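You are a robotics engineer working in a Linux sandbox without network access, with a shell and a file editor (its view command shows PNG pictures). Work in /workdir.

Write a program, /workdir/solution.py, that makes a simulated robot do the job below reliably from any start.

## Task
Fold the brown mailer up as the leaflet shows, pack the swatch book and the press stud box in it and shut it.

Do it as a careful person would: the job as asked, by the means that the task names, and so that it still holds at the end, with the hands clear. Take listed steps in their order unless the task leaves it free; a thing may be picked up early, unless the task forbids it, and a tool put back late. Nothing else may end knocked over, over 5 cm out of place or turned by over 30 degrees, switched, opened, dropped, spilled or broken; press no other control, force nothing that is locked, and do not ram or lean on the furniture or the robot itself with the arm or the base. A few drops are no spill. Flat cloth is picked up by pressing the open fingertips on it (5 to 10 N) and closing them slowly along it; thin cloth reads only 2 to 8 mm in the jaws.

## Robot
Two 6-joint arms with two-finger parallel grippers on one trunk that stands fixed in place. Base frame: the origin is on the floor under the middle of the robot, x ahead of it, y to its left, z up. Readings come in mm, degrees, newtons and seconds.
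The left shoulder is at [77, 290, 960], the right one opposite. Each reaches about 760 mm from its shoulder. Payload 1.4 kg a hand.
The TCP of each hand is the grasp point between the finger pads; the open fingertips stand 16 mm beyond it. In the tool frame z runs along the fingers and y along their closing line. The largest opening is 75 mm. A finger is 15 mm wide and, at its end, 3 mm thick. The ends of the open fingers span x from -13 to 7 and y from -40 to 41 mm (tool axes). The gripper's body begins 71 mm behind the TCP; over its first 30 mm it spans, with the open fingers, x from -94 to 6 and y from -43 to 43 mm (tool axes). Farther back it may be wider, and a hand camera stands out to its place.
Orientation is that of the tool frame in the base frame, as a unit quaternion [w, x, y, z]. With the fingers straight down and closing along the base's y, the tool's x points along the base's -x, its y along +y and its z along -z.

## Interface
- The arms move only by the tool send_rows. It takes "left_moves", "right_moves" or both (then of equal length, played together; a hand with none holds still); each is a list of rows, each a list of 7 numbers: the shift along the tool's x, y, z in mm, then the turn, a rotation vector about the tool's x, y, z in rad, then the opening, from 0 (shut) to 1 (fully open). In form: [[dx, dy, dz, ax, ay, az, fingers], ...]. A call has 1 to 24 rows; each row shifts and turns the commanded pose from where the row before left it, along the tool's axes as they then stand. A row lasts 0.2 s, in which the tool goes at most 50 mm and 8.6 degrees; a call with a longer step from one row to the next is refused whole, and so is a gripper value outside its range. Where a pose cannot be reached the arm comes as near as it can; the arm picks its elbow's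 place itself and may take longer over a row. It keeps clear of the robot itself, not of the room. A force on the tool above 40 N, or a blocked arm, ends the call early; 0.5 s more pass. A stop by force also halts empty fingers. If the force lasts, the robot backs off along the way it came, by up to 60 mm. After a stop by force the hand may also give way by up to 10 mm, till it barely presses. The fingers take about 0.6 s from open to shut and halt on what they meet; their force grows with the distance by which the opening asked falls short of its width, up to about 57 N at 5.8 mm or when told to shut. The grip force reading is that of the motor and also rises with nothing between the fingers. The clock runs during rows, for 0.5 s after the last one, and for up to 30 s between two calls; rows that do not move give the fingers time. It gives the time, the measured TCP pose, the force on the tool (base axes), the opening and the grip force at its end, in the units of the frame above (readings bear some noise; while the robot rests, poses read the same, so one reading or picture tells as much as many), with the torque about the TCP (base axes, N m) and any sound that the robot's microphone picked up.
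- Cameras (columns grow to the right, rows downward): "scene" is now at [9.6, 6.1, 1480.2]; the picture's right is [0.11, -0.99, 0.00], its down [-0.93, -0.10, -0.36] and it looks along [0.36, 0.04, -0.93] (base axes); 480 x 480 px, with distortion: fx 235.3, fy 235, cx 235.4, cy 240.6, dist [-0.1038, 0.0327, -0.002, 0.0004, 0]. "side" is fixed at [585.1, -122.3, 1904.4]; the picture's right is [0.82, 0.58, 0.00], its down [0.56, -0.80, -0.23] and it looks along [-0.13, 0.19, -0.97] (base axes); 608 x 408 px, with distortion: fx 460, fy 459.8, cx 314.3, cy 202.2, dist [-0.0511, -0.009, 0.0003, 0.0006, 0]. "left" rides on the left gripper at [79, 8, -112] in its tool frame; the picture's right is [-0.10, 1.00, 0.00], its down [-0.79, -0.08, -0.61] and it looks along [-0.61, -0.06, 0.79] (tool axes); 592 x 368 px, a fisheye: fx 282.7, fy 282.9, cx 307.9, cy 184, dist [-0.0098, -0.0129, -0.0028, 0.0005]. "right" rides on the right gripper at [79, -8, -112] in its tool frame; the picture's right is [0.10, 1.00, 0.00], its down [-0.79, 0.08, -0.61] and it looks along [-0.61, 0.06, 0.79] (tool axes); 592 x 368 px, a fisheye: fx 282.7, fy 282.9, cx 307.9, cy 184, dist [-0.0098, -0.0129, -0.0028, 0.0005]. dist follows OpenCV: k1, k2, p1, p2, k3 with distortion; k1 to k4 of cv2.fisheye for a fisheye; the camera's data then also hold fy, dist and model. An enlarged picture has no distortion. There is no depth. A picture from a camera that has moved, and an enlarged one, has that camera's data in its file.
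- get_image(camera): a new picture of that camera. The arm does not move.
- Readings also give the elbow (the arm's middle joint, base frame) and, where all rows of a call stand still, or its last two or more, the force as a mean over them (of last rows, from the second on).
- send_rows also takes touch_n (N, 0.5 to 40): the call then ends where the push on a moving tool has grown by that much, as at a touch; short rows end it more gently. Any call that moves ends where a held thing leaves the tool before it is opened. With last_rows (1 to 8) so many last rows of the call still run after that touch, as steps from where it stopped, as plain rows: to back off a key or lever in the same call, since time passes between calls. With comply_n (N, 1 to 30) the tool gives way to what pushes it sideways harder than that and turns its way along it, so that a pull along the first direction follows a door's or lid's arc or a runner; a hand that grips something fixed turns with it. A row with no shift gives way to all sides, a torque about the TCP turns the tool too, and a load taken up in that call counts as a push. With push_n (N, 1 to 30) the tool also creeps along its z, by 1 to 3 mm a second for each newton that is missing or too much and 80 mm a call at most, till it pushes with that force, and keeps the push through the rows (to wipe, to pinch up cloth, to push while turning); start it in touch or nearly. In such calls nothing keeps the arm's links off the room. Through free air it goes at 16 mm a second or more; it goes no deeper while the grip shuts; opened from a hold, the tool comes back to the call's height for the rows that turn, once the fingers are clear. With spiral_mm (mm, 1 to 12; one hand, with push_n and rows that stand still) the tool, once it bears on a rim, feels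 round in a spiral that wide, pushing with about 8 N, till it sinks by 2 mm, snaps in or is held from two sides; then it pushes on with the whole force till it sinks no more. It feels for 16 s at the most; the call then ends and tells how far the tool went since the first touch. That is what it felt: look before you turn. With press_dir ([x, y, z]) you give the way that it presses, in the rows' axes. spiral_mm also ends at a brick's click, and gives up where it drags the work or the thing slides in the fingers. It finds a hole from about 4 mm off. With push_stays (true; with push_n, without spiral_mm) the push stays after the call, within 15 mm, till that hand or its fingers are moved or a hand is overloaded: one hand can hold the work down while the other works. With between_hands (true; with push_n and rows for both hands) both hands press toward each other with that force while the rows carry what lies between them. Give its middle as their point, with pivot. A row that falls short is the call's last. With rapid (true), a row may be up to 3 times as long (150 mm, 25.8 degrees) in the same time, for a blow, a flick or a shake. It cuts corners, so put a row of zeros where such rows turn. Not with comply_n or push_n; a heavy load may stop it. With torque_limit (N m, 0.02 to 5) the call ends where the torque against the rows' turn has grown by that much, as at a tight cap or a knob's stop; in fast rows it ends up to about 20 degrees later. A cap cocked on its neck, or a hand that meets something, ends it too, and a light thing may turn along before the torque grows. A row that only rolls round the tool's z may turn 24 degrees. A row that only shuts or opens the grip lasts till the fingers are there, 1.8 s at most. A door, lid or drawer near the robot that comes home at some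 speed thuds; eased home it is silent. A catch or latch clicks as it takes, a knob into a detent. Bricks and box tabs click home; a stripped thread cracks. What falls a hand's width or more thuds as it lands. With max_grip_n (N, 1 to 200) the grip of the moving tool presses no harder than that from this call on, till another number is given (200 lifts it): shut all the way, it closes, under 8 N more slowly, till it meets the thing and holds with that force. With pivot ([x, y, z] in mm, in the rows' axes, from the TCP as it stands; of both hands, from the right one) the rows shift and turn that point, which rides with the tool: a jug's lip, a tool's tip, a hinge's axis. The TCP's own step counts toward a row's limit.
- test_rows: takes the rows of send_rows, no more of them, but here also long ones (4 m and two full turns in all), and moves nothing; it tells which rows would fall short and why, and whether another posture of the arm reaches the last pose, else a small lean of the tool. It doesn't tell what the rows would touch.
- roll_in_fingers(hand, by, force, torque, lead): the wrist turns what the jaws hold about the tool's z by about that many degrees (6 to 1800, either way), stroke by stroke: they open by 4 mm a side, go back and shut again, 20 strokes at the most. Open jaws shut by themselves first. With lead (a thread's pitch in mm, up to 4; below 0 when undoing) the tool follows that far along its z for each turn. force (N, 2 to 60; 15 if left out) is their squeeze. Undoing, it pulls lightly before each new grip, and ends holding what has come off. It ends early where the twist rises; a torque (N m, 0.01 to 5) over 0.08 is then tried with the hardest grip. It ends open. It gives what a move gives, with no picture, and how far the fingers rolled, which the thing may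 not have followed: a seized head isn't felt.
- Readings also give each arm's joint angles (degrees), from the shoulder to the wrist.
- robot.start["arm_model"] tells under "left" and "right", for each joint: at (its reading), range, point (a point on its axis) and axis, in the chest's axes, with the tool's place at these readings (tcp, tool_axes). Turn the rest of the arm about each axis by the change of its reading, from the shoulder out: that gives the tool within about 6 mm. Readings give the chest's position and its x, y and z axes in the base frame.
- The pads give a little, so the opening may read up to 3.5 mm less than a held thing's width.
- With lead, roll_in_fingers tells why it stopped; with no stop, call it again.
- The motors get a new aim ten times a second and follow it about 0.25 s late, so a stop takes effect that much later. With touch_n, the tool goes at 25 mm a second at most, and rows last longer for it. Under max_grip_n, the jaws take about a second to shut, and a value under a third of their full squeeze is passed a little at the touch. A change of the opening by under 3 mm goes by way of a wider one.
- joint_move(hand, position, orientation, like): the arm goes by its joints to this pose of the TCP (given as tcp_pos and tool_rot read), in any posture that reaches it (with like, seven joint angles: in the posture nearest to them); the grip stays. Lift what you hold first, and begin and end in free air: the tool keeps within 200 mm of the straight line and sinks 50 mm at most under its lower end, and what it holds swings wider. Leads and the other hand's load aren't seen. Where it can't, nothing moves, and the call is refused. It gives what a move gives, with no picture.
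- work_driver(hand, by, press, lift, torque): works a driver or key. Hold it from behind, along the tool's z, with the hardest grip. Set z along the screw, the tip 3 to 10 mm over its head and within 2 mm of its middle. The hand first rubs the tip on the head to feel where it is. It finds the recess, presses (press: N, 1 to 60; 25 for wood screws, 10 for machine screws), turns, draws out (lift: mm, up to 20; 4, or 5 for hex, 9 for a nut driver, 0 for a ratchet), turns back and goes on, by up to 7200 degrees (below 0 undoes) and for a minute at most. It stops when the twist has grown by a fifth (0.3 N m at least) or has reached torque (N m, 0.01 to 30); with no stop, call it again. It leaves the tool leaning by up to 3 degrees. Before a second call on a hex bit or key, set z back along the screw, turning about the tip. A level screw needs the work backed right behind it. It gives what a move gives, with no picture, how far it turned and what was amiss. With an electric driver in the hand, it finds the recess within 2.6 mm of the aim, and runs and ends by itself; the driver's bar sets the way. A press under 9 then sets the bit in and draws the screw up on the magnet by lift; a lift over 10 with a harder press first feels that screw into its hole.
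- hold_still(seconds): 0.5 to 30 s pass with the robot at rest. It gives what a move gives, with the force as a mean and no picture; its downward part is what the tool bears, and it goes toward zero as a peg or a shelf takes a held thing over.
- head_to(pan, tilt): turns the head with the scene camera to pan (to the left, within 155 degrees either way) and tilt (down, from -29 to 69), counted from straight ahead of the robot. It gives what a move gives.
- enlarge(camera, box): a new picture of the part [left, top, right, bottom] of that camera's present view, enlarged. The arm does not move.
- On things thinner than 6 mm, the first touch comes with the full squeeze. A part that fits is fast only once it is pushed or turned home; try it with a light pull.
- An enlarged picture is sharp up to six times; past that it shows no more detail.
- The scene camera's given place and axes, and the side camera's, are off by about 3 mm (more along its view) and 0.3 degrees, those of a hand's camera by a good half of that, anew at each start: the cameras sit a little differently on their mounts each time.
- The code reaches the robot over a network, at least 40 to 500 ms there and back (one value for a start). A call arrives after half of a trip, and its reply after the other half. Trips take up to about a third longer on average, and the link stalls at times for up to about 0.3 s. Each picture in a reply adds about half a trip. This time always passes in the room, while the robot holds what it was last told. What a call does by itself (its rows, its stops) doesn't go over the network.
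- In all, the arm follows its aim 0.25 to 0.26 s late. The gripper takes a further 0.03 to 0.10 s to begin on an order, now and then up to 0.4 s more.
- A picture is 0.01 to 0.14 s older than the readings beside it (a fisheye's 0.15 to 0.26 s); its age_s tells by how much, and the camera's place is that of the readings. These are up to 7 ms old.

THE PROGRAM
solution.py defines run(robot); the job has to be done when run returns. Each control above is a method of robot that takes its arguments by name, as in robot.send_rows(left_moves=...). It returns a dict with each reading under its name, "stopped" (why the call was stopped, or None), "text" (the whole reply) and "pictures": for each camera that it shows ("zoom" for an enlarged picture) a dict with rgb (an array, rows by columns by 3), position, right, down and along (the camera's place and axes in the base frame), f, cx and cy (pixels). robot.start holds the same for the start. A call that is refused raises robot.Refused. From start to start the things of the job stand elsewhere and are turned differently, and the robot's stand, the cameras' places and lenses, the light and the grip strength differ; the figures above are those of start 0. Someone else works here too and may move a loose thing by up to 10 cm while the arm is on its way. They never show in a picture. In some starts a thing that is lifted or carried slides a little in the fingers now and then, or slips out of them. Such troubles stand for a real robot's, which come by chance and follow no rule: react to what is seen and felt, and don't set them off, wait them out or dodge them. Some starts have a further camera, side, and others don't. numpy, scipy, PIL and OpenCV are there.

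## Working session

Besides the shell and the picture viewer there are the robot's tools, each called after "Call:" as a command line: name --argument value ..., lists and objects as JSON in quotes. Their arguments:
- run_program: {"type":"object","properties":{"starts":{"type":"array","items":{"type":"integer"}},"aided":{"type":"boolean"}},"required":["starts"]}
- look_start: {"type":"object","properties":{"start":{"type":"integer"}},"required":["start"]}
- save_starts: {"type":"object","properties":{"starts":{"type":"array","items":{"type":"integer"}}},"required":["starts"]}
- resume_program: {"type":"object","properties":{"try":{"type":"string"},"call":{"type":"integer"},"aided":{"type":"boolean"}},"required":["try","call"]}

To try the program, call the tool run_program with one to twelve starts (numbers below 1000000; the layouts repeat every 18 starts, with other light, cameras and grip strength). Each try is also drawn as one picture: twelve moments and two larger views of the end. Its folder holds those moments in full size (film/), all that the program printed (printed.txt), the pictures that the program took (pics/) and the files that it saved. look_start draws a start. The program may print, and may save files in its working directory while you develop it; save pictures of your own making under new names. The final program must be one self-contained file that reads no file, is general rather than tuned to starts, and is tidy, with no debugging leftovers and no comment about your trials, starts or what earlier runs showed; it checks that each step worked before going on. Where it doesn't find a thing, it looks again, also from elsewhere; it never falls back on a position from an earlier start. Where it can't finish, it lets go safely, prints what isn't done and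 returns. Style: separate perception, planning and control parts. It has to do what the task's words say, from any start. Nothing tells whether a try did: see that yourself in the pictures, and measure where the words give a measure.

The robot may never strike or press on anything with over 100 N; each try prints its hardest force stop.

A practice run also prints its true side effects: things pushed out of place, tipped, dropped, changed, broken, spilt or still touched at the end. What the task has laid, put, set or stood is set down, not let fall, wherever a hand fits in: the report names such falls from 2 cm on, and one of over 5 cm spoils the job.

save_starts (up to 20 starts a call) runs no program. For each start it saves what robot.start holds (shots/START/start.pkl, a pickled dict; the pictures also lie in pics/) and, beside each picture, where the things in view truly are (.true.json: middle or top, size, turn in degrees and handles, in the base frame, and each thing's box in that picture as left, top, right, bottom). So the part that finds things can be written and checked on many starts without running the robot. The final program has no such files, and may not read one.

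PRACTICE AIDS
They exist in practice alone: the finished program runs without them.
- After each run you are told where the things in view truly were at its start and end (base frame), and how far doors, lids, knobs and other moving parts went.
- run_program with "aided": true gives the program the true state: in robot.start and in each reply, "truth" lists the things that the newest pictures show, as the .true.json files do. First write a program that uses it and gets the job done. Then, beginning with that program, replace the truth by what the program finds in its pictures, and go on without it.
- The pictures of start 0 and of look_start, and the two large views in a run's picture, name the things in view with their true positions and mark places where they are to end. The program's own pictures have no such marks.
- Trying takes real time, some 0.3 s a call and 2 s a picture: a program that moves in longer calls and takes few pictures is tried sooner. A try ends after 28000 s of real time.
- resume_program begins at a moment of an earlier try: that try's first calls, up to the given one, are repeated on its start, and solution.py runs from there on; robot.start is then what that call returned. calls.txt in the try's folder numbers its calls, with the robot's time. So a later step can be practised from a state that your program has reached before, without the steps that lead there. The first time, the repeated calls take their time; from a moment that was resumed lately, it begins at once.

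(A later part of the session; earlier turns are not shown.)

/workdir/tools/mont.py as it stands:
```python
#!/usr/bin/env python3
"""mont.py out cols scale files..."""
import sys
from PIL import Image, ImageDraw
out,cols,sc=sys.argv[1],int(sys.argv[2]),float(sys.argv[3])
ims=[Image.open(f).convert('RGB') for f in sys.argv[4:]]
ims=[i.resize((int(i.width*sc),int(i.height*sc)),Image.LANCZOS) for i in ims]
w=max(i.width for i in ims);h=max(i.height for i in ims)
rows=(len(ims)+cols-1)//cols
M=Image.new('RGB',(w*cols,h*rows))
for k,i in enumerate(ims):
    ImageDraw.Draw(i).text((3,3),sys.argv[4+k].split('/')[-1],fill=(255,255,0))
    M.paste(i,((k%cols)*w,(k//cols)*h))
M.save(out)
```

```bash
cd /workdir; cat prog/i_job.py
```

```text
UPRIGHT_WALLS = {"front": (55, 95), "back": (55, 95)}
BACK_UNDER_LOAD = 91.0    # the back wall settles here as soon as the lid is pushed forward
LID_HELD_BY_TUCK = 64     # a free lid springs back farther than this


class Job:
    """The steps of the job.  Each looks first, does only what is still to do, and checks the outcome."""

    def __init__(self, robot):
        self.rig = Rig(robot)
        self.watcher = Watcher(self.rig)
        self.left, self.right = self.rig.arms
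        self.goal = None
        self.taken_from = {}

    @property
    def mailer(self):
        return self.watcher.mailer

    @property
    def room(self):
        return self.watcher.room

    def steps(self):
        return [("measure the mailer and the arms", self.measure),
                ("slide the mailer to where both hands reach it", self.lay_out),
                ("fold the front wall up", self.fold_front),
                ("fold the back wall up", self.fold_back),
                ("fold the ears in", self.fold_ears),
                ("lock the left side wall", self.lock_left_wall),
                ("lock the right side wall", self.lock_right_wall),
                ("pack the swatch book", lambda: self.pack(BOOK, CARD)),
                ("pack the press stud box", lambda: self.pack(STUD_BOX, CARD + BOOK.size[2])),
                ("fold the lid's wings and tuck flap", self.fold_lid_flaps),
                ("shut the lid", self.shut_lid)]

    def do(self, arm, *pieces):
        for strokes in pieces:
            self.rig.perform(arm, self.mailer.pose, strokes)

    def park(self, *arms):
        self.rig.swing({arm: aim((205, 440 * arm.side, 965), tool_axes(0), opening=0) for arm in arms or self.rig.arms})

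    def free_hands(self):
        """Takes both hands out of the work, the higher one first."""
        for arm in sorted(self.rig.arms, key=lambda arm: -arm.tip[2]):
            if arm.loaded and arm in self.taken_from:
                self.put_back(arm)
            self.rig.let_go(arm)
            if self.mailer:
                aside = shortfall(arm.side * self.mailer.pose.inv()(arm.tip)[1], 200)
                self.rig.move({arm: [Aim(arm.aim.pose.shifted(arm.side * aside * EY))]}, speed=20)
            self.park(arm)

    def confirm_place(self, ranges=None, tolerance=14):
        """Looks whether the mailer still lies where a hand was sent to it."""
        before = self.mailer.pose
        if np.linalg.norm(self.watcher.look(ranges).pose.minus(before)) > tolerance:
            raise Failure("the mailer has been moved")

    def require(self, least):
        for name, angle in least.items():
            if self.mailer[name] < angle:
                raise Failure(f"the {name} panel stands at {self.mailer[name]:.0f} degrees")

    # ---- getting ready ------------------------------------------------------

    def measure(self):
        self.park()
        for arm in self.rig.arms:
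            self.rig.rebase(arm)
            arm.aim_here()
        self.watcher.survey()
        self.goal = working_pose(self.room)
        for arm in self.rig.arms:
            self.calibrate(arm)
        self.confirm_place(tolerance=4)

    def calibrate(self, arm):
        shots = []
        between = self.goal.shifted(0.3 * (self.mailer.pose.p - self.goal.p))
        for pose in calibration_poses(arm.errors, self.room, between):
            self.rig.swing({arm: Aim(pose, opening=0)}, rest=2)
            shots.append((arm.read_joints(), arm.way[0], self.rig.picture(arm.hand)))
        errors, agreeing = fit_arm_errors(arm.hand, shots, self.mailer.pose)
        if agreeing < 5:
            raise Failure(f"the {arm.hand} hand's pictures of the mailer do not agree")
        arm.errors, arm.aim.pose = errors, errors.tool(arm.goal_joints)
        self.park(arm)

    def lay_out(self):
        self.watcher.look()
        for item in (BOOK, STUD_BOX):
            self.clear_away(item)
        for _ in range(8):
            error = self.mailer.pose.minus(self.goal)
            if np.all(np.abs(error[[0, 1, 5]]) < (7, 12, 2.5)):
                return self.park()
            path = slide_path(self.room, self.mailer.pose, self.goal)
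            self.drag([pose for pose in path if abs(wrap(pose.heading - path[0].heading)) < 56])
        raise Failure("the mailer does not follow the fingers")

    def drag(self, path):
        """Presses two fingertips on the flat blank and draws it along a path."""
        points, arms = drag_points(path[0], path[-1]), self.rig.arms
        middle = path[len(path) // 2].heading

        def on_blank(arm, pose, above=0.0):
            R = rz(pose.heading - middle) @ tool_axes(0, 10, -90 * arm.side)
            return tool_at(pose(points[arm.hand]) + above * EZ, R)

        def drawing(arm):
            poses = [on_blank(arm, pose) for pose in path]
            forces = 4 * unit(np.diff([pose(TIP) for pose in poses], axis=0)) - 8 * EZ
            return [Aim(pose, force) for pose, force in zip(poses, [forces[0], *forces])]

        self.rig.swing({arm: Aim(on_blank(arm, path[0], 45), opening=0) for arm in arms})
        self.rig.move({arm: [Aim(on_blank(arm, path[0], 5))] for arm in arms})
        self.confirm_place()
        self.rig.move({arm: [Aim(on_blank(arm, path[0]), push * EZ) for push in (0, -8)] for arm in arms}, speed=4)
        self.rig.move({arm: drawing(arm) for arm in arms}, speed=6, turn=3, rest=2)
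        self.rig.move({arm: [Aim(arm.aim.pose, -6 * EZ), Aim(arm.aim.pose), Aim(on_blank(arm, path[-1], 50))]
                       for arm in arms})
        self.watcher.mailer = self.mailer.changed(pose=path[-1])
        self.watcher.look()

    # ---- handling the items -------------------------------------------------

    def find(self, item):
        """The item's pose on the table, and the arm nearer to it."""
        pose = self.watcher.locate(item)
        if not pose:
            self.rig.swing({arm: aim((260, 300 * arm.side, 1080), tool_axes(0, 30, 0)) for arm in self.rig.arms})
            pose = self.watcher.locate(item)
            self.park()
        if not pose:
            raise Failure(f"the {item.name} was not found")
        return pose, min(self.rig.arms, key=lambda arm: np.linalg.norm(pose.p - arm_base(arm.hand)))

    def pick(self, arm, item, pose, grip):
        """Looks at the item once more from just above it, grips it and lifts it."""
        self.rig.swing({arm: Aim(backed_off(pose @ grip, 105), opening=FULL_OPENING)}, rest=2)
        seen = self.watcher.locate_by_hand(arm, item, pose.p)
        if not seen or np.linalg.norm(seen.p - pose.p) > 30 or abs(wrap(seen.heading - pose.heading, 180)) > 10:
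            raise Failure(f"the {item.name} is not where it was")
        goal = on_table(*seen.p[:2], pose.heading + wrap(seen.heading - pose.heading, 180)) @ grip
        self.rig.move({arm: [Aim(backed_off(goal, 30))]}, speed=18)
        self.rig.move({arm: [Aim(goal)]}, speed=7, rest=1)
        if arm.tip[2] > goal(TIP)[2] + 8:
            raise Failure(f"the fingers did not get round the {item.name}")
        self.taken_from[arm] = goal
        self.rig.perform(arm, goal, [jaws(0, ITEM_GRIP), feel(item.size[1] - 8), lift(45), feel(item.size[1] - 8)])

    def set_down(self, arm, place):
        self.rig.move({arm: [Aim(place.shifted(8 * EZ)), Aim(place, -1.5 * EZ)]}, speed=7, rest=1)
        self.rig.release(arm, FULL_OPENING)
        self.rig.move({arm: [Aim(backed_off(place, 100))]})

    def put_back(self, arm):
        """Returns a held item to where it was taken."""
        place = self.taken_from.pop(arm)
        arm.aim_here()
        arm.aim.opening = 0
        self.rig.move({arm: [Aim(pose.shifted(EZ * shortfall(pose(TIP)[2], TABLE_Z + 100)))
                             for pose in (arm.aim.pose, Pose(place.p, arm.aim.pose.R))]})
        self.rig.swing({arm: Aim(place.shifted(45 * EZ))})
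        self.set_down(arm, place)

    def carry(self, arm, item, pose, grip, goal):
        self.pick(arm, item, pose, grip)
        place = goal @ grip
        self.rig.swing({arm: Aim(place.shifted(45 * EZ))})
        self.rig.perform(arm, place, [feel(item.size[1] - 8)])
        self.set_down(arm, place)
        self.park(arm)

    def clear_away(self, item):
        """Moves an item that is in the way or cannot be taken upright; the other arm takes over if room is short."""
        needed = needed_areas(self.room, self.mailer.pose, self.goal)
        pose, arm = self.find(item)
        if FreeTable(self.room, needed).gap(pose(item.foot)) > 8 and best_grip(arm.errors, self.room, pose)[1] > 0:
            return
        other = BOOK if item is STUD_BOX else STUD_BOX
        taken = [place(other.foot[:4]) for place in [self.watcher.locate(other)] if place]
        for taker in (self.left if arm is self.right else self.right, None):
            grip = best_grip(arm.errors, self.room, pose, ANY_LEAN)[0]
            places = FreeTable(self.room, needed + taken).places(item, arm.hand, pose.p)
            goal = parking_pose(self.room, places, arm.errors, grip, arm.errors)
            if goal:
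                return self.carry(arm, item, pose, grip, goal)
            if taker:
                beside_blank = FreeTable(self.room, [self.mailer.pose(flat(OUTLINE))] + taken)
                goal = parking_pose(self.room, beside_blank.places(item, arm.hand, arm_base(taker.hand)),
                                    arm.errors, grip, taker.errors, ANY_LEAN)
            if not goal:
                raise Failure(f"there is no free place for the {item.name}")
            self.carry(arm, item, pose, grip, goal)
            pose, arm = goal, taker

    def pack(self, item, level):
        self.park()
        self.watcher.look()
        if self.watcher.holds(item):
            return
        pose, arm = self.find(item)
        if best_grip(arm.errors, self.room, pose)[1] < -8:
            self.clear_away(item)
            pose, arm = self.find(item)
        self.pick(arm, item, pose, best_grip(arm.errors, self.room, pose, others=self.mailer.solids())[0])
        self.rig.lift(arm, 50)
        self.do(arm, lay_in(item, level))
        self.park(arm)
        if not self.watcher.holds(item):
            raise Failure(f"the {item.name} is not in the mailer")

    # ---- the walls ----------------------------------------------------------

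    def loosen(self, wall):
        """Gets a flat wall to stand off the table, so that a finger fits under it."""
        if self.mailer[wall] >= 7:
            return
        for _ in range(3):
            self.do(self.right, lift_ear(wall))
            slipped = self.right.miss > 10
            self.rig.lift(self.right, 30, outward=20)
            if not slipped:
                break
        self.do(self.right, raise_by_ear(wall))
        self.watcher.expect({wall: 13, f"right {wall} ear": 4})

    def fold_front(self):
        self.watcher.look({"front": (0, 95)})
        self.do(self.left, hold_for("front"))
        self.confirm_place()
        self.loosen("front")
        self.do(self.left, brace_for_front())
        self.do(self.right, reach_front())
        if self.mailer["front"] < 38:
            self.do(self.right, raise_front())
            self.watcher.expect({"front": 44})
            self.watcher.look({"front": (0, 95)})
            self.require({"front": 34})
        for _ in range(3):
            if self.mailer["front"] < 77:
                self.do(self.right, straighten_ear(self.mailer["front"]), overbend_front(self.mailer["front"]))
                self.watcher.expect({"front": 82, "right front ear": 0})
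                self.watcher.look({"front": (0, 95)})
        self.require({"front": 75})
        self.do(self.right, leave_front())
        self.do(self.left, [lift(70)])

    def fold_back(self):
        self.do(self.left, hold_for("back"))
        self.confirm_place({"back": (0, 95)})
        self.loosen("back")
        self.do(self.left, hold_side_wall())
        self.confirm_place({"back": (0, 70)})
        self.require({"back": 6})
        self.do(self.right, bend_back())
        self.watcher.expect({"back": 77})
        self.watcher.look({"back": (0, 95)})
        self.require({"back": 68})
        self.do(self.left, [lift(70)])

    def fold_ears(self):
        for worker, holder in ((self.right, self.left), (self.left, self.right)):
            self.do(holder, hold_inside())
            self.sweep_ears(worker, 68, 144)
            if worker is self.left:
                self.raise_side(worker)
            self.do(holder, leave_inside())

    def sweep_ears(self, arm, wanted, overbend):
        """Bends the ears on an arm's side inward till they stay at about the wanted angle."""
        ears = {wall: f"{arm.hand} {wall} ear" for wall in ("back", "front")}
        ranges = UPRIGHT_WALLS | dict.fromkeys(ears.values(), (-10, 100))
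        self.watcher.look(ranges)
        for _ in range(2):
            loose = [wall for wall, ear in ears.items() if self.mailer[ear] < wanted]
            if loose:
                self.do(arm, *[sweep_ear(wall, self.mailer[wall], overbend) for wall in loose])
                self.watcher.look(ranges, [{ears[wall]: 80 for wall in loose}])
        self.require(dict.fromkeys(ears.values(), wanted - 4))

    def raise_side(self, arm):
        outer = f"{arm.hand} outer"
        for _ in range(3):
            if self.mailer[outer] < 15:
                self.do(arm, raise_side_wall())
                self.watcher.expect({outer: 28})
                self.watcher.look({outer: (0, 50)})
        self.require({outer: 15})

    def square_walls(self):
        """Presses on the right ears till front and back wall stand upright, and keeps pressing."""
        for _ in range(2):
            start = vec(*map(self.watcher.look(UPRIGHT_WALLS).angles.get, END))
            frame, asked = self.mailer.pose, vec(90, 90)
            self.do(self.right, press_ears(start))
            for _ in range(4):
                self.watcher.expect(dict.fromkeys(END, 88))
                walls = vec(*map(self.watcher.look(dict.fromkeys(END, (65, 98))).angles.get, END))
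                if walls.min() > 85.5:
                    return
                if walls.min() < 76:
                    break
                asked = asked + 0.8 * np.clip(90 - walls, -3, 8)
                pressing = on_ears(asked, ear_reach(start), 82, 11, tilt=0.8 * (asked[0] - asked[1]))
                self.rig.perform(self.right, frame, [line(pressing, speed=1.5, turn=3, rest=3)])
            self.do(self.right, [lift(60)])
        raise Failure("the front and back walls do not stay upright")

    def side_state(self, arm):
        """Whether a side wall is still "unrolled", has been rolled and has "sprung" back, or "stands" rolled."""
        outer, top, inner = (f"{arm.hand} {part}" for part in ("outer", "top", "inner"))
        self.watcher.look({outer: (-5, 95)}, [{top: angle, inner: angle + 3} for angle in (0, 55, 86)])
        return "unrolled" if self.mailer[top] < 25 else "sprung" if self.mailer[outer] < 78 else "stands"

    def roll_and_lock(self, arm, state):
        """Rolls a side wall over the ears and presses it home till both tabs have clicked."""
        self.rig.clicks = 0
        if state == "unrolled":
            self.raise_side(arm)
            self.do(arm, stand_wall_up(), roll_inner_wall(10))
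        elif state == "sprung":
            self.do(arm, catch_wall(), roll_inner_wall(30))
        else:
            self.do(arm, astride_wall())
        for force in (9, 12, 12, 15, 15):
            if self.rig.clicks < 2:
                self.do(arm, pinch_wall() if arm.width > 11 else [], seat_wall(force))
        self.do(arm, leave_wall())
        self.watcher.expect({f"{arm.hand} {wall} ear": 90 for wall in END})
        if self.side_state(arm) != "stands" or self.rig.clicks < 2 and state != "stands":
            raise Failure(f"the tabs of the {arm.hand} wall are not in their slots")

    def lock_left_wall(self):
        state = self.side_state(self.left)
        if state != "stands":
            self.square_walls()
        self.roll_and_lock(self.left, state)
        self.do(self.right, [lift(60), swing(aim((0, 230, 120), tool_axes(80, 10, -90)))])

    def lock_right_wall(self):
        state = self.side_state(self.right)
        self.do(self.left, clamp_wall())
        if state == "unrolled" and self.mailer["right outer"] < 15:
            self.sweep_ears(self.right, 80, 156)
        self.roll_and_lock(self.right, state)
        self.do(self.left, leave_wall())

    # ---- the lid ------------------------------------------------------------

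    def look_at_lid(self, ranges=None):
        """The mailer's angles as they will be once the lid is pushed on."""
        for measured in (False, True):
            slope = self.mailer["back"] + self.mailer["lid"]
            self.watcher.expect({"back": BACK_UNDER_LOAD, "lid": slope - BACK_UNDER_LOAD})
            if not measured:
                self.watcher.look({"lid": (-20, 25)} | (ranges or {}))
        return self.mailer.angles

    def fold_lid_flaps(self):
        self.watcher.look()
        for worker, holder in ((self.left, self.right), (self.right, self.left)):
            wing = f"{worker.hand} wing"
            self.do(holder, hold_rim())
            for _ in range(3):
                if self.look_at_lid({wing: (-10, 105)})[wing] > 82:
                    break
                angles = self.mailer.angles
                self.do(worker, twist_wing(angles, angles[wing]) if angles[wing] < 25 else [], fold_wing(angles))
                self.watcher.expect({wing: 90})
            else:
                raise Failure(f"the {wing} springs back too far")
            if worker is self.right:
                self.do(worker, fold_tuck(self.mailer.angles))
                self.watcher.expect({"tuck": 52})
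            self.do(holder, leave_rim())
        self.look_at_lid({"tuck": (-10, 80)})
        self.require({"tuck": 28})

    def shut_lid(self):
        angles = self.look_at_lid({"lid": (-20, 95), "tuck": (10, 100)})
        if angles["lid"] < 20:
            self.tuck_in()
        elif angles["lid"] > LID_HELD_BY_TUCK:
            self.do(self.left, reach_lid(angles), press_lid(angles))
        else:
            raise Failure("the lid hangs half open")
        self.park()
        shut, sprung = {"back": 89, "lid": 92, "tuck": 86}, {"lid": 53, "tuck": 53}
        self.watcher.look({"back": (84, 93), "lid": (20, 98)}, [shut, sprung])
        self.require({"lid": 83})

    def tuck_in(self):
        """Leads the tuck flap in behind the front wall and presses the lid down."""
        self.do(self.right, back_up())
        angles = self.look_at_lid({"tuck": (20, 80)})
        self.do(self.left, take_lid(angles))
        offset = np.zeros(3)
        for slope, tuck in TUCK_ENTRY:
            offset = self.steer(self.left, astride_tuck(angles, slope, tuck), offset)
        self.do(self.left, roll_off_tuck(angles, offset), press_lid(angles))
        self.do(self.right, leave_back())

    def steer(self, arm, goal, offset):
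        """Brings the fingertips onto an aim against the card's spring; returns the offset that this took."""
        for _ in range(3):
            self.do(arm, [line(Aim(goal.pose.shifted(offset), goal.force), speed=5, rest=1)])
            error = (self.mailer.pose.inv()(arm.tip) - goal.pose(TIP)) * (1, 0, 1)
            offset = np.clip(offset - 0.8 * error, -35, 35)
            if np.linalg.norm(error) < 3:
                break
        return offset

    def attempt(self, step, tries=6):
        """Runs a step, and after a failure frees the hands and runs it again; returns the last failure."""
        for _ in range(tries):
            try:
                return step()
            except Failure as failure:
                trouble = failure
            try:
                self.free_hands()
            except Failure as failure:
                trouble = failure
        return trouble


def run(robot):
    job = Job(robot)
    steps = job.steps()
    for done, (_, step) in enumerate(steps):
        trouble = job.attempt(step)
        if trouble:
            print(f"Stopped because {trouble}. Not done: {'; '.join(name for name, _ in steps[done:])}.")
            return
    print("The mailer is folded, packed and shut.")
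```

Call:
resume_program --try "065_start91" --call 290 --aided true

```text
start 91: the program ran to its end; ended at 704 s after 36 calls; force stops 0; side effects: stud box was dropped, not set down; swatch book was let fall 5 cm into its place; press stud box was let fall 9 cm into its place; picture: runs/070_start91/film.png
truly, at the start (base frame, mm): brown mailer middle [400.0, 24.0, 741.0], turned -99.0 degrees; swatch book middle [398.0, 350.0, 748.0], turned 32.0 degrees; brown mailer inside top [404.0, 23.0, 743.0], turned -99.0 degrees; press stud box middle [481.0, -319.0, 749.0], turned -173.0 degrees; brown mailer right front ear middle [294.0, -87.0, 741.0], turned to -0.0 degrees (shut 90.0, open 0.0); brown mailer right outer wall middle [380.0, -109.0, 741.0], turned to -0.0 degrees (shut 90.0, open 0.0); brown mailer right wall top middle [375.0, -142.0, 741.0], turned to 0.0 degrees (shut 90.0, open 0.0); brown mailer right inner wall middle [370.0, -175.0, 741.0], turned to 0.0 degrees (shut 90.0, open 0.0); brown mailer front wall middle [312.0, 37.0, 741.0], turned to 0.0 degrees (shut 90.0, open 0.0); brown mailer right back ear middle [468.0, -114.0, 741.0], turned to 0.0 degrees (shut 90.0, open 0.0); brown mailer back wall middle [489.0, 10.0, 741.0], turned to -0.0 degrees (shut 90.0, open 0.0); brown mailer right lid wing middle [559.0, -116.0, 741.0], turned to 0.0 degrees (shut 90.0, open 0.0); brown mailer left front ear middle [332.0, 162.0, 741.0], turned to -0.0 degrees (shut 90.0, open 0.0); brown mailer lid middle [576.0, -3.0, 741.0], turned to -0.0 degrees (shut 90.0, open 0.0); brown mailer left outer wall middle [421.0, 156.0, 741.0], turned to -0.0 degrees (shut 90.0, open 0.0); mailer leaflet middle [645.0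, 399.0, 873.0], turned -77.0 degrees
truly, at the end (base frame, mm): brown mailer middle [403.0, 9.0, 741.0], turned -91.0 degrees; swatch book middle [389.0, 61.0, 782.0], turned -91.0 degrees; brown mailer inside top [407.0, 9.0, 743.0], turned -91.0 degrees; press stud box middle [386.0, -141.0, 749.0], turned 89.0 degrees; brown mailer left front ear middle [370.0, 110.0, 772.0], turned to 89.5 degrees (shut 90.0, open 0.0); brown mailer left wall top middle [405.0, 109.0, 803.0], turned to 81.4 degrees (shut 90.0, open 0.0); brown mailer left lid wing middle [472.0, 123.0, 861.0], turned to 0.0 degrees (shut 90.0, open 0.0); brown mailer left outer wall middle [405.0, 113.0, 772.0], turned to 89.6 degrees (shut 90.0, open 0.0); brown mailer right front ear middle [367.0, -90.0, 772.0], turned to 89.5 degrees (shut 90.0, open 0.0); brown mailer right wall top middle [402.0, -91.0, 803.0], turned to 80.2 degrees (shut 90.0, open 0.0); brown mailer left inner wall middle [405.0, 106.0, 774.0], turned to 97.9 degrees (shut 90.0, open 0.0); brown mailer right lid wing middle [469.0, -106.0, 861.0], turned to -1.2 degrees (shut 90.0, open 0.0); brown mailer right outer wall middle [402.0, -94.0, 772.0], turned to 89.6 degrees (shut 90.0, open 0.0)
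truly, parts that move: brown mailer right front ear turns from 90 (shut) to 0 (open) degrees: -0 at the start, -12.7 to 167 on the way, 89.5 at the end; brown mailer right outer wall turns from 90 (shut) to 0 (open) degrees: -0 at the start, -1.8 to 90.4 on the way, 89.6 at the end; brown mailer right wall top turns from 90 (shut) to 0 (open) degrees: 0 at the start, 0 to 98 on the way, 80.2 at the end; brown mailer right inner wall turns from 90 (shut) to 0 (open) degrees: 0 at the start, 0 to 110.9 on the way, 99 at the end; brown mailer front wall turns from 90 (shut) to 0 (open) degrees: 0 at the start, 0 to 140.2 on the way, 85.9 at the end; brown mailer right back ear turns from 90 (shut) to 0 (open) degrees: 0 at the start, -0.5 to 156.5 on the way, 89.5 at the end; brown mailer back wall turns from 90 (shut) to 0 (open) degrees: -0 at the start, -0 to 87.5 on the way, 86.1 at the end; brown mailer right lid wing turns from 90 (shut) to 0 (open) degrees: 0 at the start, -3.2 to 1.2 on the way, -1.2 at the end
```

```bash
cd /workdir; cat prog/h_ctl.py prog/e_watch.py; grep -n "def lay_in" -A32 prog/g_folds.py
```

```text
# =============================================================================
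# Control
# =============================================================================

JOINT_LAG = vec(0.2, 0.75, 0.35, 0.35, 0.35, 0.35)    # degrees by which friction holds a joint back
JOINT_SAG = vec(0, 0.2, 0, 0.1, 0, 0)
ITEM_GRIP = 30    # newtons


class Arm:
    """Turns aims into rows, making up for the arm's errors, softness and friction."""

    def __init__(self, hand, rig):
        self.hand, self.side, self.rig = hand, SIDE[hand], rig
        self.errors = ArmErrors(hand)
        self.way = np.zeros(6)
        self.command, self.unsure = self.read_pose(), True
        self.aim_here()

    def aim_here(self):
        """Makes the pose that the tool has now its aim."""
        self.goal_joints = self.read_joints()
        self.aim = Aim(self.pose, opening=self.width)

    def reading(self, name):
        return self.rig.readings[f"{self.hand}_{name}"]

    def read_pose(self):
        return Pose(self.reading("tcp_pos"), Rotation.from_quat(np.roll(self.reading("tool_rot"), -1)).as_matrix())

    def read_joints(self):
        """Joint angles that agree with the TCP reading, which is the finer of the two."""
        by_joints = forward(self.hand, np.delete(self.reading("joint angles"), 2))
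        pose = self.read_pose()
        return inverse(self.hand, pose.nudged(by_joints.minus(pose) * (0, 0, 0, 0.5, 0.5, 0.5)))[0]

    @property
    def width(self):
        return float(self.reading("width"))

    @property
    def loaded(self):
        """Whether the jaws squeeze something as wide as an item."""
        return self.width > 40 and self.reading("grip_force") > 15

    @property
    def force(self):
        """What the tool exerts."""
        readings = self.rig.readings
        return -vec(*readings.get(f"{self.hand}_mean force", readings[f"{self.hand}_contact_force"]))

    @property
    def pose(self):
        force = self.force
        return self.errors.tool(self.read_joints(), self.way[0], force if np.linalg.norm(force) > 2.5 else None)

    @property
    def tip(self):
        return self.pose(TIP)

    @property
    def miss(self):
        """How far the fingertips are from their aim."""
        return np.linalg.norm(self.tip - self.aim.pose(TIP))

    def joints_for(self, aim):
        """Joint readings for an aim; at the arm's limits the fingers turn or lean a little about their tips."""
        def reaching(R):
            return self.errors.joints(tool_at(aim.pose(TIP), R), aim.force)

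        R = aim.pose.R
        for _ in range(30):
            q, margin = reaching(R)
            if margin > 0:
                return q
            gains = vec(*[reaching(from_rotvec(axis / 2) @ R)[1] - margin for axis in (EX, EY, EZ)])
            R = from_rotvec(unit(gains)) @ R
        raise Failure(f"the {self.hand} arm does not reach {aim.pose.p.round()}")

    def command_for(self, aim):
        q = self.joints_for(aim)
        self.way = np.clip(self.way + (q - self.goal_joints) / 0.15, -1, 1)
        self.goal_joints = q
        self.aim = Aim(aim.pose, aim.force, self.aim.opening if aim.opening is None else aim.opening)
        q = q + JOINT_LAG * self.way - JOINT_SAG + SERVO_GIVE * push_torques(self.hand, q, aim.force)
        return forward(self.hand, np.clip(q, JOINT_LOW + 1, JOINT_HIGH - 1))


def rows_through(pose, commands):
    """The rows that take the commanded pose from `pose` through `commands`."""
    rows = []
    for command in commands:
        step = command.pose.minus(pose)
        row = [*(step[:3] @ pose.R), *np.radians(step[3:] @ pose.R), np.clip(command.opening / FULL_OPENING, 0, 1)]
        rows.append([float(value) for value in row])
        pose = command.pose
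    return rows


class Rig:
    """The robot: its two arms, its cameras and its latest readings."""

    def __init__(self, robot):
        self.robot = robot
        self.readings = robot.start
        self.left, self.right = Arm("left", self), Arm("right", self)
        self.arms = (self.left, self.right)
        self.clicks = 0

    def call(self, name, **arguments):
        try:
            reply = getattr(self.robot, name)(**arguments)
        except self.robot.Refused as refusal:
            raise Failure(f"the robot refused a call ({refusal})") from refusal
        if "left_tcp_pos" in reply:
            self.readings = reply
        self.clicks += str(reply.get("heard", "")).count("click")
        return reply

    def picture(self, camera):
        return self.call("get_image", camera=camera)["pictures"][camera]

    def play(self, paths, rest=0):
        """Plays one aim a row for each arm in `paths`, then `rest` still rows."""
        self.send([{arm: Aim(arm.command_for(path[min(i, len(path) - 1)]), opening=arm.aim.opening)
                    for arm, path in paths.items()} for i in range(max(map(len, paths.values())) + rest)])

    def send(self, commands, patience=15, **options):
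        """Sends commanded poses in steps that a row allows; goes on where a flap merely left the fingers."""
        steps, last = [], {arm: Aim(arm.command) for arm in commands[0]}
        for ends in commands:
            ways = [ends[arm].pose.minus(last[arm].pose) for arm in ends]
            parts = 1 + int(max(max(np.linalg.norm(way[:3]) / 46, np.linalg.norm(way[3:]) / 8.3) for way in ways))
            steps += [{arm: last[arm].toward(ends[arm], (k + 1) / parts) for arm in ends} for k in range(parts)]
            last = ends
        for part in np.array_split(np.arange(len(steps)), (len(steps) + 23) // 24):
            rows = {f"{arm.hand}_moves": rows_through(arm.command, [steps[i][arm] for i in part]) for arm in last}
            resting = {arm: arm.read_pose() for arm in self.arms if arm not in last}
            stopped = self.call("send_rows", **rows, **options)["stopped"]
            for arm in last:
                arm.command = steps[part[-1]][arm].pose
            if stopped:
                self.recover(stopped, resting, patience)
                done = part[0] + int(re.search(r"row (\d+)", stopped)[1])
                return self.send(steps[done - 1:] + steps[-1:], patience - 1)

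    def recover(self, stopped, resting, patience):
        """A stop leaves both arms commanded to where they were just then; this gives a resting arm its push back."""
        wanted = {arm: Aim(arm.command, opening=arm.aim.opening) for arm in resting}
        for arm in self.arms:
            arm.command, arm.unsure = resting.get(arm, arm.read_pose()), True
        if "left the tool" not in stopped or not patience:
            raise Failure(f"a move was {stopped}")
        if wanted:
            self.send([wanted] * 2, patience - 1)
        for arm in self.arms:
            stopped = arm not in resting and self.rebase(arm)
            if stopped:
                return self.recover(stopped, resting, patience - 1)

    def grip(self, arm, opening, force=200):
        """Opens or shuts the fingers on the spot; they press no harder than `force` from now on."""
        arm.aim.opening = opening
        self.send([{arm: Aim(arm.command, opening=opening)}] * 2, max_grip_n=force)

    def release(self, arm, opening):
        """Lets go of an item that has been set down; the push ends first, or the hand would lunge."""
        self.move({arm: [Aim(arm.pose)]})
        self.grip(arm, opening, ITEM_GRIP)
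        self.grip(arm, opening)

    def move(self, aims, speed=12.0, turn=5.0, rest=0):
        """Moves arms in step along straight lines through their lists of aims, at most `speed` mm a row."""
        paths = {arm: [] for arm in aims}
        last = {arm: arm.aim for arm in aims}
        for i in range(max(map(len, aims.values()))):
            ends = {arm: way[min(i, len(way) - 1)] for arm, way in aims.items()}
            count = 1 + int(max(max(np.linalg.norm(ends[arm].pose(TIP) - last[arm].pose(TIP)) / speed,
                                    np.linalg.norm(ends[arm].pose.minus(last[arm].pose)[3:]) / turn,
                                    np.linalg.norm(ends[arm].force - last[arm].force) / 2.5) for arm in aims))
            for arm in aims:
                paths[arm] += [last[arm].toward(ends[arm], (k + 1) / count) for k in range(count)]
            last = ends
        self.play(paths, rest)

    def swing(self, aims, rest=0):
        """Moves arms through free air to their aims, evenly in their joints."""
        for arm in aims:
            if arm.unsure:
                self.rebase(arm)
                arm.aim_here()
        ends = {arm: arm.joints_for(aim) for arm, aim in aims.items()}
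        count = 2 + int(max(max(np.abs(ends[arm] - arm.goal_joints).max() / 7,
                                np.linalg.norm(aims[arm].pose.p - arm.aim.pose.p) / 35) for arm in aims))
        self.play({arm: [Aim(arm.errors.tool(q), opening=aim.opening)
                         for q in np.linspace(arm.goal_joints, ends[arm], count + 1)[1:-1]] + [aim]
                   for arm, aim in aims.items()}, rest)

    def lift(self, arm, height, outward=0):
        self.move({arm: [Aim(arm.aim.pose), Aim(arm.aim.pose.shifted((0, outward * arm.side, height)))]})

    def perform(self, arm, frame, strokes):
        """Plays planned strokes with one arm; `frame` is the frame they were planned in."""
        for stroke in strokes:
            aims = [planned.placed(frame, arm.side) for planned in stroke.aims]
            if stroke.kind == "swing":
                self.swing({arm: aims[0]})
            elif stroke.kind == "line":
                self.move({arm: aims}, **stroke.pace)
            elif stroke.kind == "lift":
                self.lift(arm, stroke.height)
            elif stroke.kind == "release":
                self.release(arm, stroke.opening)
            elif stroke.kind == "jaws":
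                self.grip(arm, stroke.opening, stroke.force)
            elif stroke.kind == "wait":
                self.call("hold_still", seconds=stroke.seconds)
            elif stroke.kind == "feel" and arm.width < stroke.width:
                raise Failure(f"the {arm.hand} hand is empty")

    def let_go(self, arm):
        """Frees a hand from wherever a step broke off: it eases, opens a little, backs out and rises."""
        arm.aim_here()
        back = backed_off(arm.aim.pose, 50)
        self.move({arm: [arm.aim]})
        self.grip(arm, min(arm.width + 10 * (arm.width > 1), FULL_OPENING))
        self.move({arm: [Aim(back), Aim(back.shifted(EZ * shortfall(back(TIP)[2], TABLE_Z + 110)))]})

    def rebase(self, arm):
        """Makes the robot's own commanded pose known again; returns why that was stopped, if it was."""
        arm.command, arm.unsure = arm.read_pose(), False
        return self.call("joint_move", hand=arm.hand, position=arm.command.p.tolist(),
                         orientation=np.roll(Rotation.from_matrix(arm.command.R).as_quat(), 1).tolist(),
                         like=list(arm.reading("joint angles")))["stopped"]
class Watcher:
    """Keeps track of the room, the mailer and the items with the robot's cameras."""

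    def __init__(self, rig):
        self.rig = rig
        self.scene = self.room = self.mailer = None

    def close_up(self, points, margin=0):
        """An enlarged scene picture that holds the given points."""
        pixels = self.scene.project(points)
        middle = (pixels.min(0) + pixels.max(0)) / 2
        half = max(np.ptp(pixels, axis=0).max() / 2 + margin, 38)
        box = np.clip(np.r_[middle - half, middle + half], 0, self.scene.rgb.shape[0] - 1)
        reply = self.rig.call("enlarge", camera="scene", box=[int(v) for v in box])
        return View(reply["pictures"]["zoom"], self.scene.pose)

    def survey(self):
        """Finds the flat blank, corrects the scene camera's pose by it, and finds the table and the leaflet."""
        for pan, tilt in ((0, 60), (0, 68), (15, 55), (-15, 55)):
            self.rig.call("head_to", pan=pan, tilt=tilt)
            self.scene = View(self.rig.picture("scene"))
            rough, _ = search_blank(self.scene)
            view = self.close_up(rough(flat(OUTLINE)))
            level = fit_blank(view, rough, (20, 20, 0.01, 0.001, 0.001, 5), (20, 10, 5, 3))[0]
            seen, _, agreeing = fit_blank(view, level, (5, 5, 5, 0.3, 0.3, 1), (3, 3))
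            if agreeing > 120:
                break
        else:
            raise Failure("no flat mailer was found")
        self.mailer = Mailer(on_table(*seen.p[:2], seen.heading))
        self.scene.pose = self.mailer.pose @ seen.inv() @ self.scene.pose
        corner = table_corner(self.scene)
        self.room = Room(corner, find_leaflet(self.scene, corner))

    def expect(self, angles):
        self.mailer = self.mailer.changed(angles)

    def look(self, ranges=None, cases=({},)):
        """Measures the mailer's place and the creases in `ranges`; searches wider if it is not where it was.

        Each of `cases` is a guess at some angles, and the one that the picture bears out best is taken."""
        corner = self.room.corner
        hands = [body for arm in self.rig.arms for body in hand_solids(arm.hand, arm.pose, arm.width)]

        def fitted(mailer):
            guesses = [mailer.changed(case) for case in cases]
            fit = MailerFit(self.close_up(np.vstack([guess.corners() for guess in guesses]), 10), corner, hands)
            best = max((fit.follow(guess, ranges or {}) for guess in guesses), key=fit.evidence)
            return best, fit.agreement(best)

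        found, agreement = fitted(self.mailer)
        if agreement < 0.66:
            wide = MailerFit(self.close_up(self.mailer.corners(), 40), corner, hands)
            moved = fitted(wide.slide(wide.slide(self.mailer, 120, 40), 40, 16))
            found, agreement = max((found, agreement), moved, key=lambda pair: pair[1])
        if agreement < 0.5:
            raise Failure("the mailer does not look as it should")
        self.mailer = found.changed(pose=on_table(*found.pose.p[:2], found.pose.heading))
        return self.mailer

    def locate(self, item):
        """The item's pose on the table, or None."""
        spots = item_spots(View(self.rig.picture("scene"), self.scene.pose), item, self.room.corner)
        return next(filter(None, (self.locate_near(item, spot) for spot in spots)), None)

    def locate_near(self, item, spot):
        return find_item(self.close_up(spot + block((-110, -110, 0), (110, 110, 0))), item, spot)

    def locate_by_hand(self, arm, item, near):
        """The pose of an item under a hand: by that hand's camera if it can tell, else by the scene camera."""
        return (find_item(View(self.rig.picture(arm.hand), arm.pose @ arm.errors.camera), item, near)
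                or self.locate_near(item, near))

    def look_inside(self):
        """A view into the open mailer with the light's colour taken out, and the colours in its opening."""
        opening = self.mailer.pose([[(x, y, 62) for x in range(-54, 55, 2)] for y in range(-90, 91, 2)])
        view = self.close_up(opening.reshape(-1, 3))
        colours = sample(cv2.GaussianBlur(view.rgb, (0, 0), 1), view.project(opening))
        gain = np.float32(CARD_COLOUR / np.median(np.r_[colours[:12], colours[-12:]], (0, 1)))
        view.rgb = view.rgb * gain
        return view, colours * gain

    def holds(self, item):
        """Whether the item is seen through the open top of the mailer."""
        return (item.colour(self.look_inside()[1]) > 0.6).mean() > 0.025
322:def lay_in(item, level):
323-    """Carries a held item in and sets it down at this height, the wrist leaning away from the upright lid."""
324-    R, spot, held = ry(-14) @ tool_axes(-90), vec(2 + level / 6, 0, level + 6), item.size[1] - 8
325-    outside, over = aim((-20, 235, 100), R), aim((-8, 0, 100), R)
326-    yield swing(outside)
327-    yield feel(held)
328-    yield line(over, speed=25)
329-    yield feel(held)
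330-    yield line(aim(spot + 14 * EZ, R))
331-    yield line(aim(spot, R), aim(spot, R, (0, 0, -2)), speed=4, rest=1)
332-    yield release(item.size[1] + 12)
333-    yield line(aim(spot + 25 * EZ, R), speed=6)
334-    yield line(over, outside, speed=25)
335-
336-
337-def hold_rim():
338-    """Holds the mailer down with both fingers lying across a side wall."""
339-    R, spot, at = tool_axes(90, 42, -90), vec(-22, 99, 64), (-22, 0, 0)
340-    yield swing(aim(spot + (0, 20, 45), R, opening=34, at=at))
341-    yield line(aim(spot + 6 * EZ, R, at=at))
342-    yield line(aim(spot, R, (0, 0, -13), at=at), speed=4)
343-
344-
345-def leave_rim():
346-    yield lift(15)
347-    yield line(aim((-30, 170, 110), tool_axes(90, 42, -90)), speed=25)
348-
349-
350-def twist_wing(angles, start):
351-    """Breaks a wing's crease by pinching and turning the wing, which does not push the mailer about."""
352-    grip = tool_at((176, 124, CARD / 2), ry(90) @ tool_axes(-90, 55, -90))
353-
354-    def holding(angle, back=0.0, opening=None):
```

View /workdir/runs/070_start91/film.png

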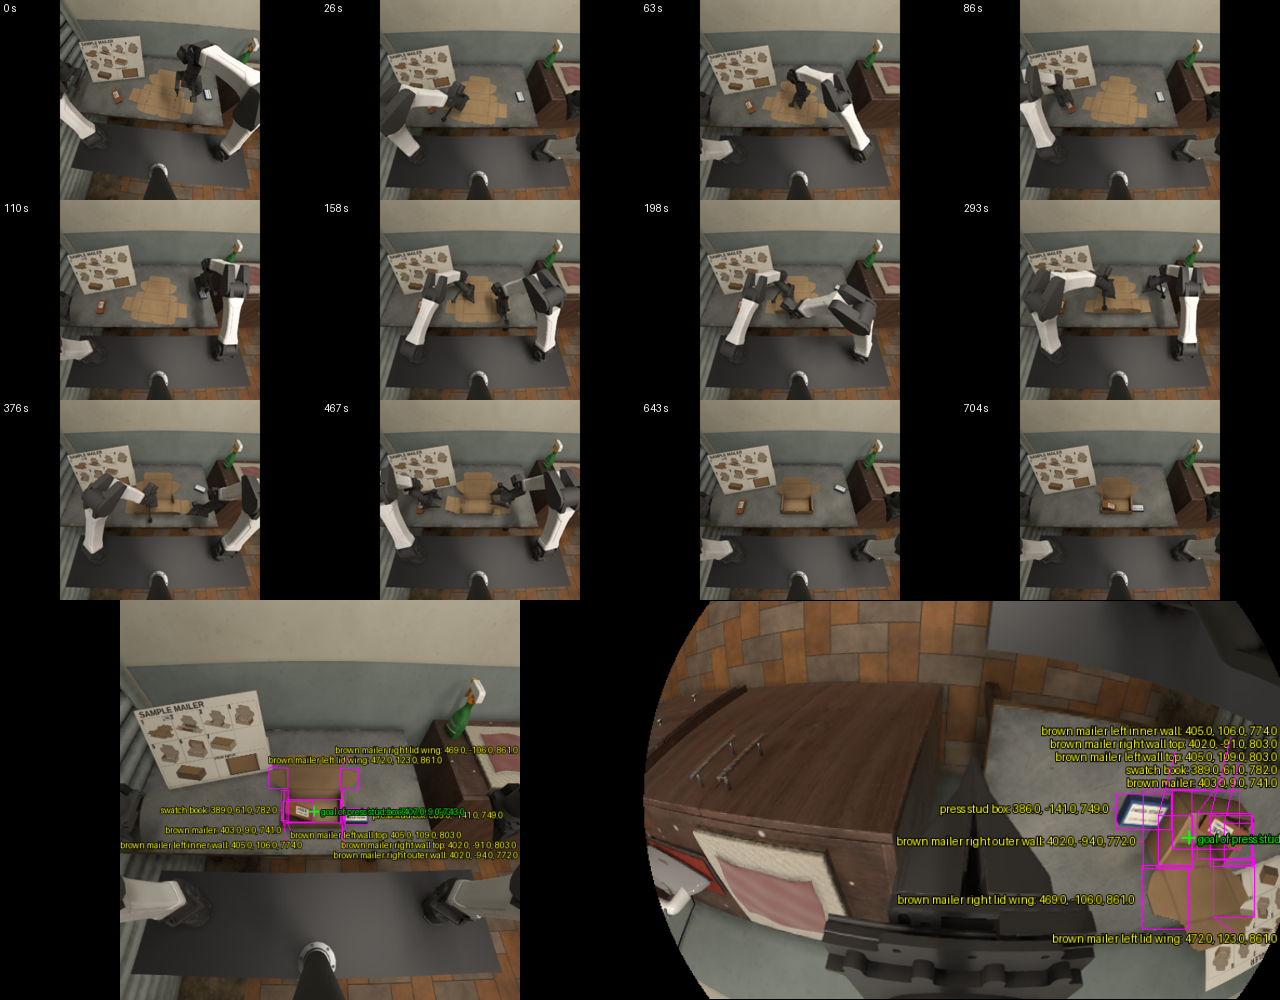

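```bash
cd /workdir; cut -c1-220 runs/070_start91/printed.txt | tail -50; ls runs/070_start91/pics; grep -n "class Item" -A40 prog/a_model.py | head -70
```

```text
340_zoom.json
340_zoom.png
341_zoom.json
341_zoom.png
342_scene.json
342_scene.png
343_zoom.json
343_zoom.png
345_left.json
345_left.png
355_zoom.json
355_zoom.png
357_zoom.json
357_zoom.png
358_zoom.json
358_zoom.png
359_scene.json
359_scene.png
360_zoom.json
360_zoom.png
363_right.json
363_right.png
374_zoom.json
374_zoom.png
404:class Item:
405-    """A thing to be packed: a block with rounded corners, its origin under its middle and X along it."""
406-
407-    def __init__(self, name, size, rounding, colour):
408-        self.name, self.size, self.colour = name, vec(*size), colour
409-        angles = np.array([quarter + a for quarter in range(0, 360, 90) for a in (1, 45, 89)])
410-        around = np.c_[cos(angles), sin(angles)]
411-        outline = np.sign(around) * (self.size[:2] / 2 - rounding) + rounding * around
412-        self.corners = np.r_[flat(outline), flat(outline) + size[2] * EZ]
413-        self.foot = np.r_[flat(outline[1::3]), edge_samples(outline, 18)[0]]
414-
415-
416-class Room:
417-    """What stands fixed: the table, given by its near right corner, the leaflet stand and the arms' plate."""
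418-
419-    def __init__(self, corner, leaflet):
420-        self.corner = corner
421-        self.solids = [solid(ARM_PLATE)] + ([placed_solid(solid(LEAFLET), leaflet)] if leaflet else [])
422-
423-    def gap(self, points, others=()):
424-        """About how far each point is from the nearest solid."""
425-        planes = np.array(self.solids + list(others))
426-        return (planes[..., :3] @ points.T + planes[..., 3:]).max(1).min(0)
427-
428-    def arm_gap(self, hand, pose, others=()):
429-        """About how much room the gripper's body, its camera, the wrist and the forearm have."""
430-        joints, axes, _ = arm_chain(hand, inverse(hand, pose)[0])
431-        centres = np.r_[pose([(-25, 0, -85), (-65, 0, -85), (-44, 0, -150), (83, 0, -120)]),
432-                        [joints[4] + 70 * SIDE[hand] * axes[4], joints[3], (joints[3] + joints[2]) / 2]]
433-        return (self.gap(centres, others) - (45, 45, 38, 28, 36, 42, 38)).min()
```

```bash
cd /workdir; cat prog/d_room.py; grep -n "^BOOK\|^STUD_BOX" -B14 -A3 prog/b_see.py | head -60; python3 tools/mont.py pics/m.png 2 1.0 runs/070_start91/pics/355_zoom.png runs/070_start91/pics/374_zoom.png
```

```text
def table_corner(view):
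    """The near right corner of the table, where the grey top begins against the dark or brown room."""
    xs, ys = np.arange(176, 800, 4.0), np.arange(-720, 420, 4.0)
    rgb, _ = top_view(view, xs, ys, TABLE_Z)
    grey = np.log(rgb[..., 2] + 15) - np.clip(warmth(rgb), 0, None)
    ahead = np.percentile((grey[5:] - grey[:-5])[:, ys > -260], 75, axis=1)
    front = xs[np.convolve(ahead, np.ones(5), "same").argmax()] + 10 if ahead.max() > 0.45 else xs[0] + 20
    aside = np.median((grey[:, 5:] - grey[:, :-5])[xs > front + 30], axis=0)
    return vec(front, ys[np.convolve(aside, np.ones(5), "same")[ys[:-5] < -150].argmax()] + 10)


def find_leaflet(view, corner):
    """The pose of the leaflet stand's near right foot corner, or None if no white board stands on the table."""
    foot = np.array([(0, y, 0) for y in range(10, 250, 20)], float)
    edge = np.linspace(0.04, 0.9, 12)[:, None] * LEAFLET_EDGE
    inside, outside = np.r_[foot + (3, 0, 6), edge + 5 * EY], np.r_[foot - 7 * EX, edge - 5 * EY]
    light = np.log(cv2.GaussianBlur(view.rgb[..., 2], (0, 0), 0.7) + 15)
    places = np.array([(*corner + (x, y), TABLE_Z) for x in range(150, 480, 4) for y in range(300, 900, 4)])
    best = (0.15, None)
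    for heading in np.arange(-20, 21, 2.5):
        bright, dull = (sample(light, view.project(places[:, None] + points @ rz(heading).T))
                        for points in (inside, outside))
        scores = np.clip(bright - dull, -0.4, 0.4).mean(1)
        if scores.max() > best[0]:
            best = (scores.max(), Pose(places[scores.argmax()], rz(heading)))
    return best[1]


def leather_red(rgb):
    return np.minimum(redness(rgb) / 0.16, warmth(rgb) / 0.3)


def tin_blue(rgb):
    return -warmth(rgb) / 0.4


BOOK = Item("swatch book", (110, 49, 17), 7, leather_red)
STUD_BOX = Item("press stud box", (85, 52, 18), 1, tin_blue)


def item_spots(view, item, corner, count=3):
    """The places on the table that stand out most in an item's colour."""
    xs, ys = (np.arange(start - 40, start + size, 4.0) for start, size in zip(corner, TABLE_SIZE))
    rgb, shown = top_view(view, xs, ys, TABLE_Z + item.size[2])
    colour = np.float32(np.clip(item.colour(rgb) - np.median(item.colour(rgb)), 0, 2) * shown)
    score = cv2.GaussianBlur(colour, (0, 0), 6) - cv2.GaussianBlur(colour, (0, 0), 16)
    score[:10], score[:, :10] = 0, 0
    for _ in range(count):
        row, column = np.unravel_index(score.argmax(), score.shape)
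        cv2.circle(score, (int(column), int(row)), 20, 0, -1)
        yield vec(xs[row], ys[column], TABLE_Z)


def find_item(view, item, near):
    """The pose of an item that lies flat at the height of the point `near`, or None if it is not seen whole."""
    low, base, top, eye = near[:2] - 130, near[2], near[2] + item.size[2], view.pose.p
    rgb, shown = top_view(view, low[0] + np.arange(260), low[1] + np.arange(260), top)
    colour = item.colour(cv2.GaussianBlur(rgb, (0, 0), 1))
    mask = np.uint8((colour > np.clip(np.median(colour), -0.4, 0.4) + 1) & shown)
    mask = cv2.morphologyEx(cv2.medianBlur(mask, 3), cv2.MORPH_CLOSE, np.ones((9, 9)))
    around = np.array([(cos(a), sin(a)) for a in range(0, 360, 5)]).T

    def misfit(x, hull):
        corners = Pose((x[0], x[1], base), rz(x[2]))(item.corners) - eye
        shadow = eye[:2] + corners[:, :2] * (top - eye[2]) / corners[:, 2:]
        swell = (hull @ around).max(0) - (shadow @ around).max(0)
        return swell - np.clip(swell.mean(), -1, 2)

    best = (1.6 / unit(eye - near)[2], None)
    for contour in cv2.findContours(mask, cv2.RETR_EXTERNAL, cv2.CHAIN_APPROX_SIMPLE)[0]:
        hull = np.float32(cv2.convexHull(contour)[:, 0, ::-1] + low)
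        if 0.6 < cv2.contourArea(hull) / item.size[:2].prod() < 2.5:
            centre, (a, b), angle = cv2.minAreaRect(hull)
            fit = least_squares(misfit, [*centre, angle + 90 * (b > a)], args=(hull,), loss="soft_l1", diff_step=1e-5)
            if np.abs(fit.fun).mean() < best[0]:
                best = (np.abs(fit.fun).mean(), Pose((*fit.x[:2], base), rz(fit.x[2])))
    return best[1]
```

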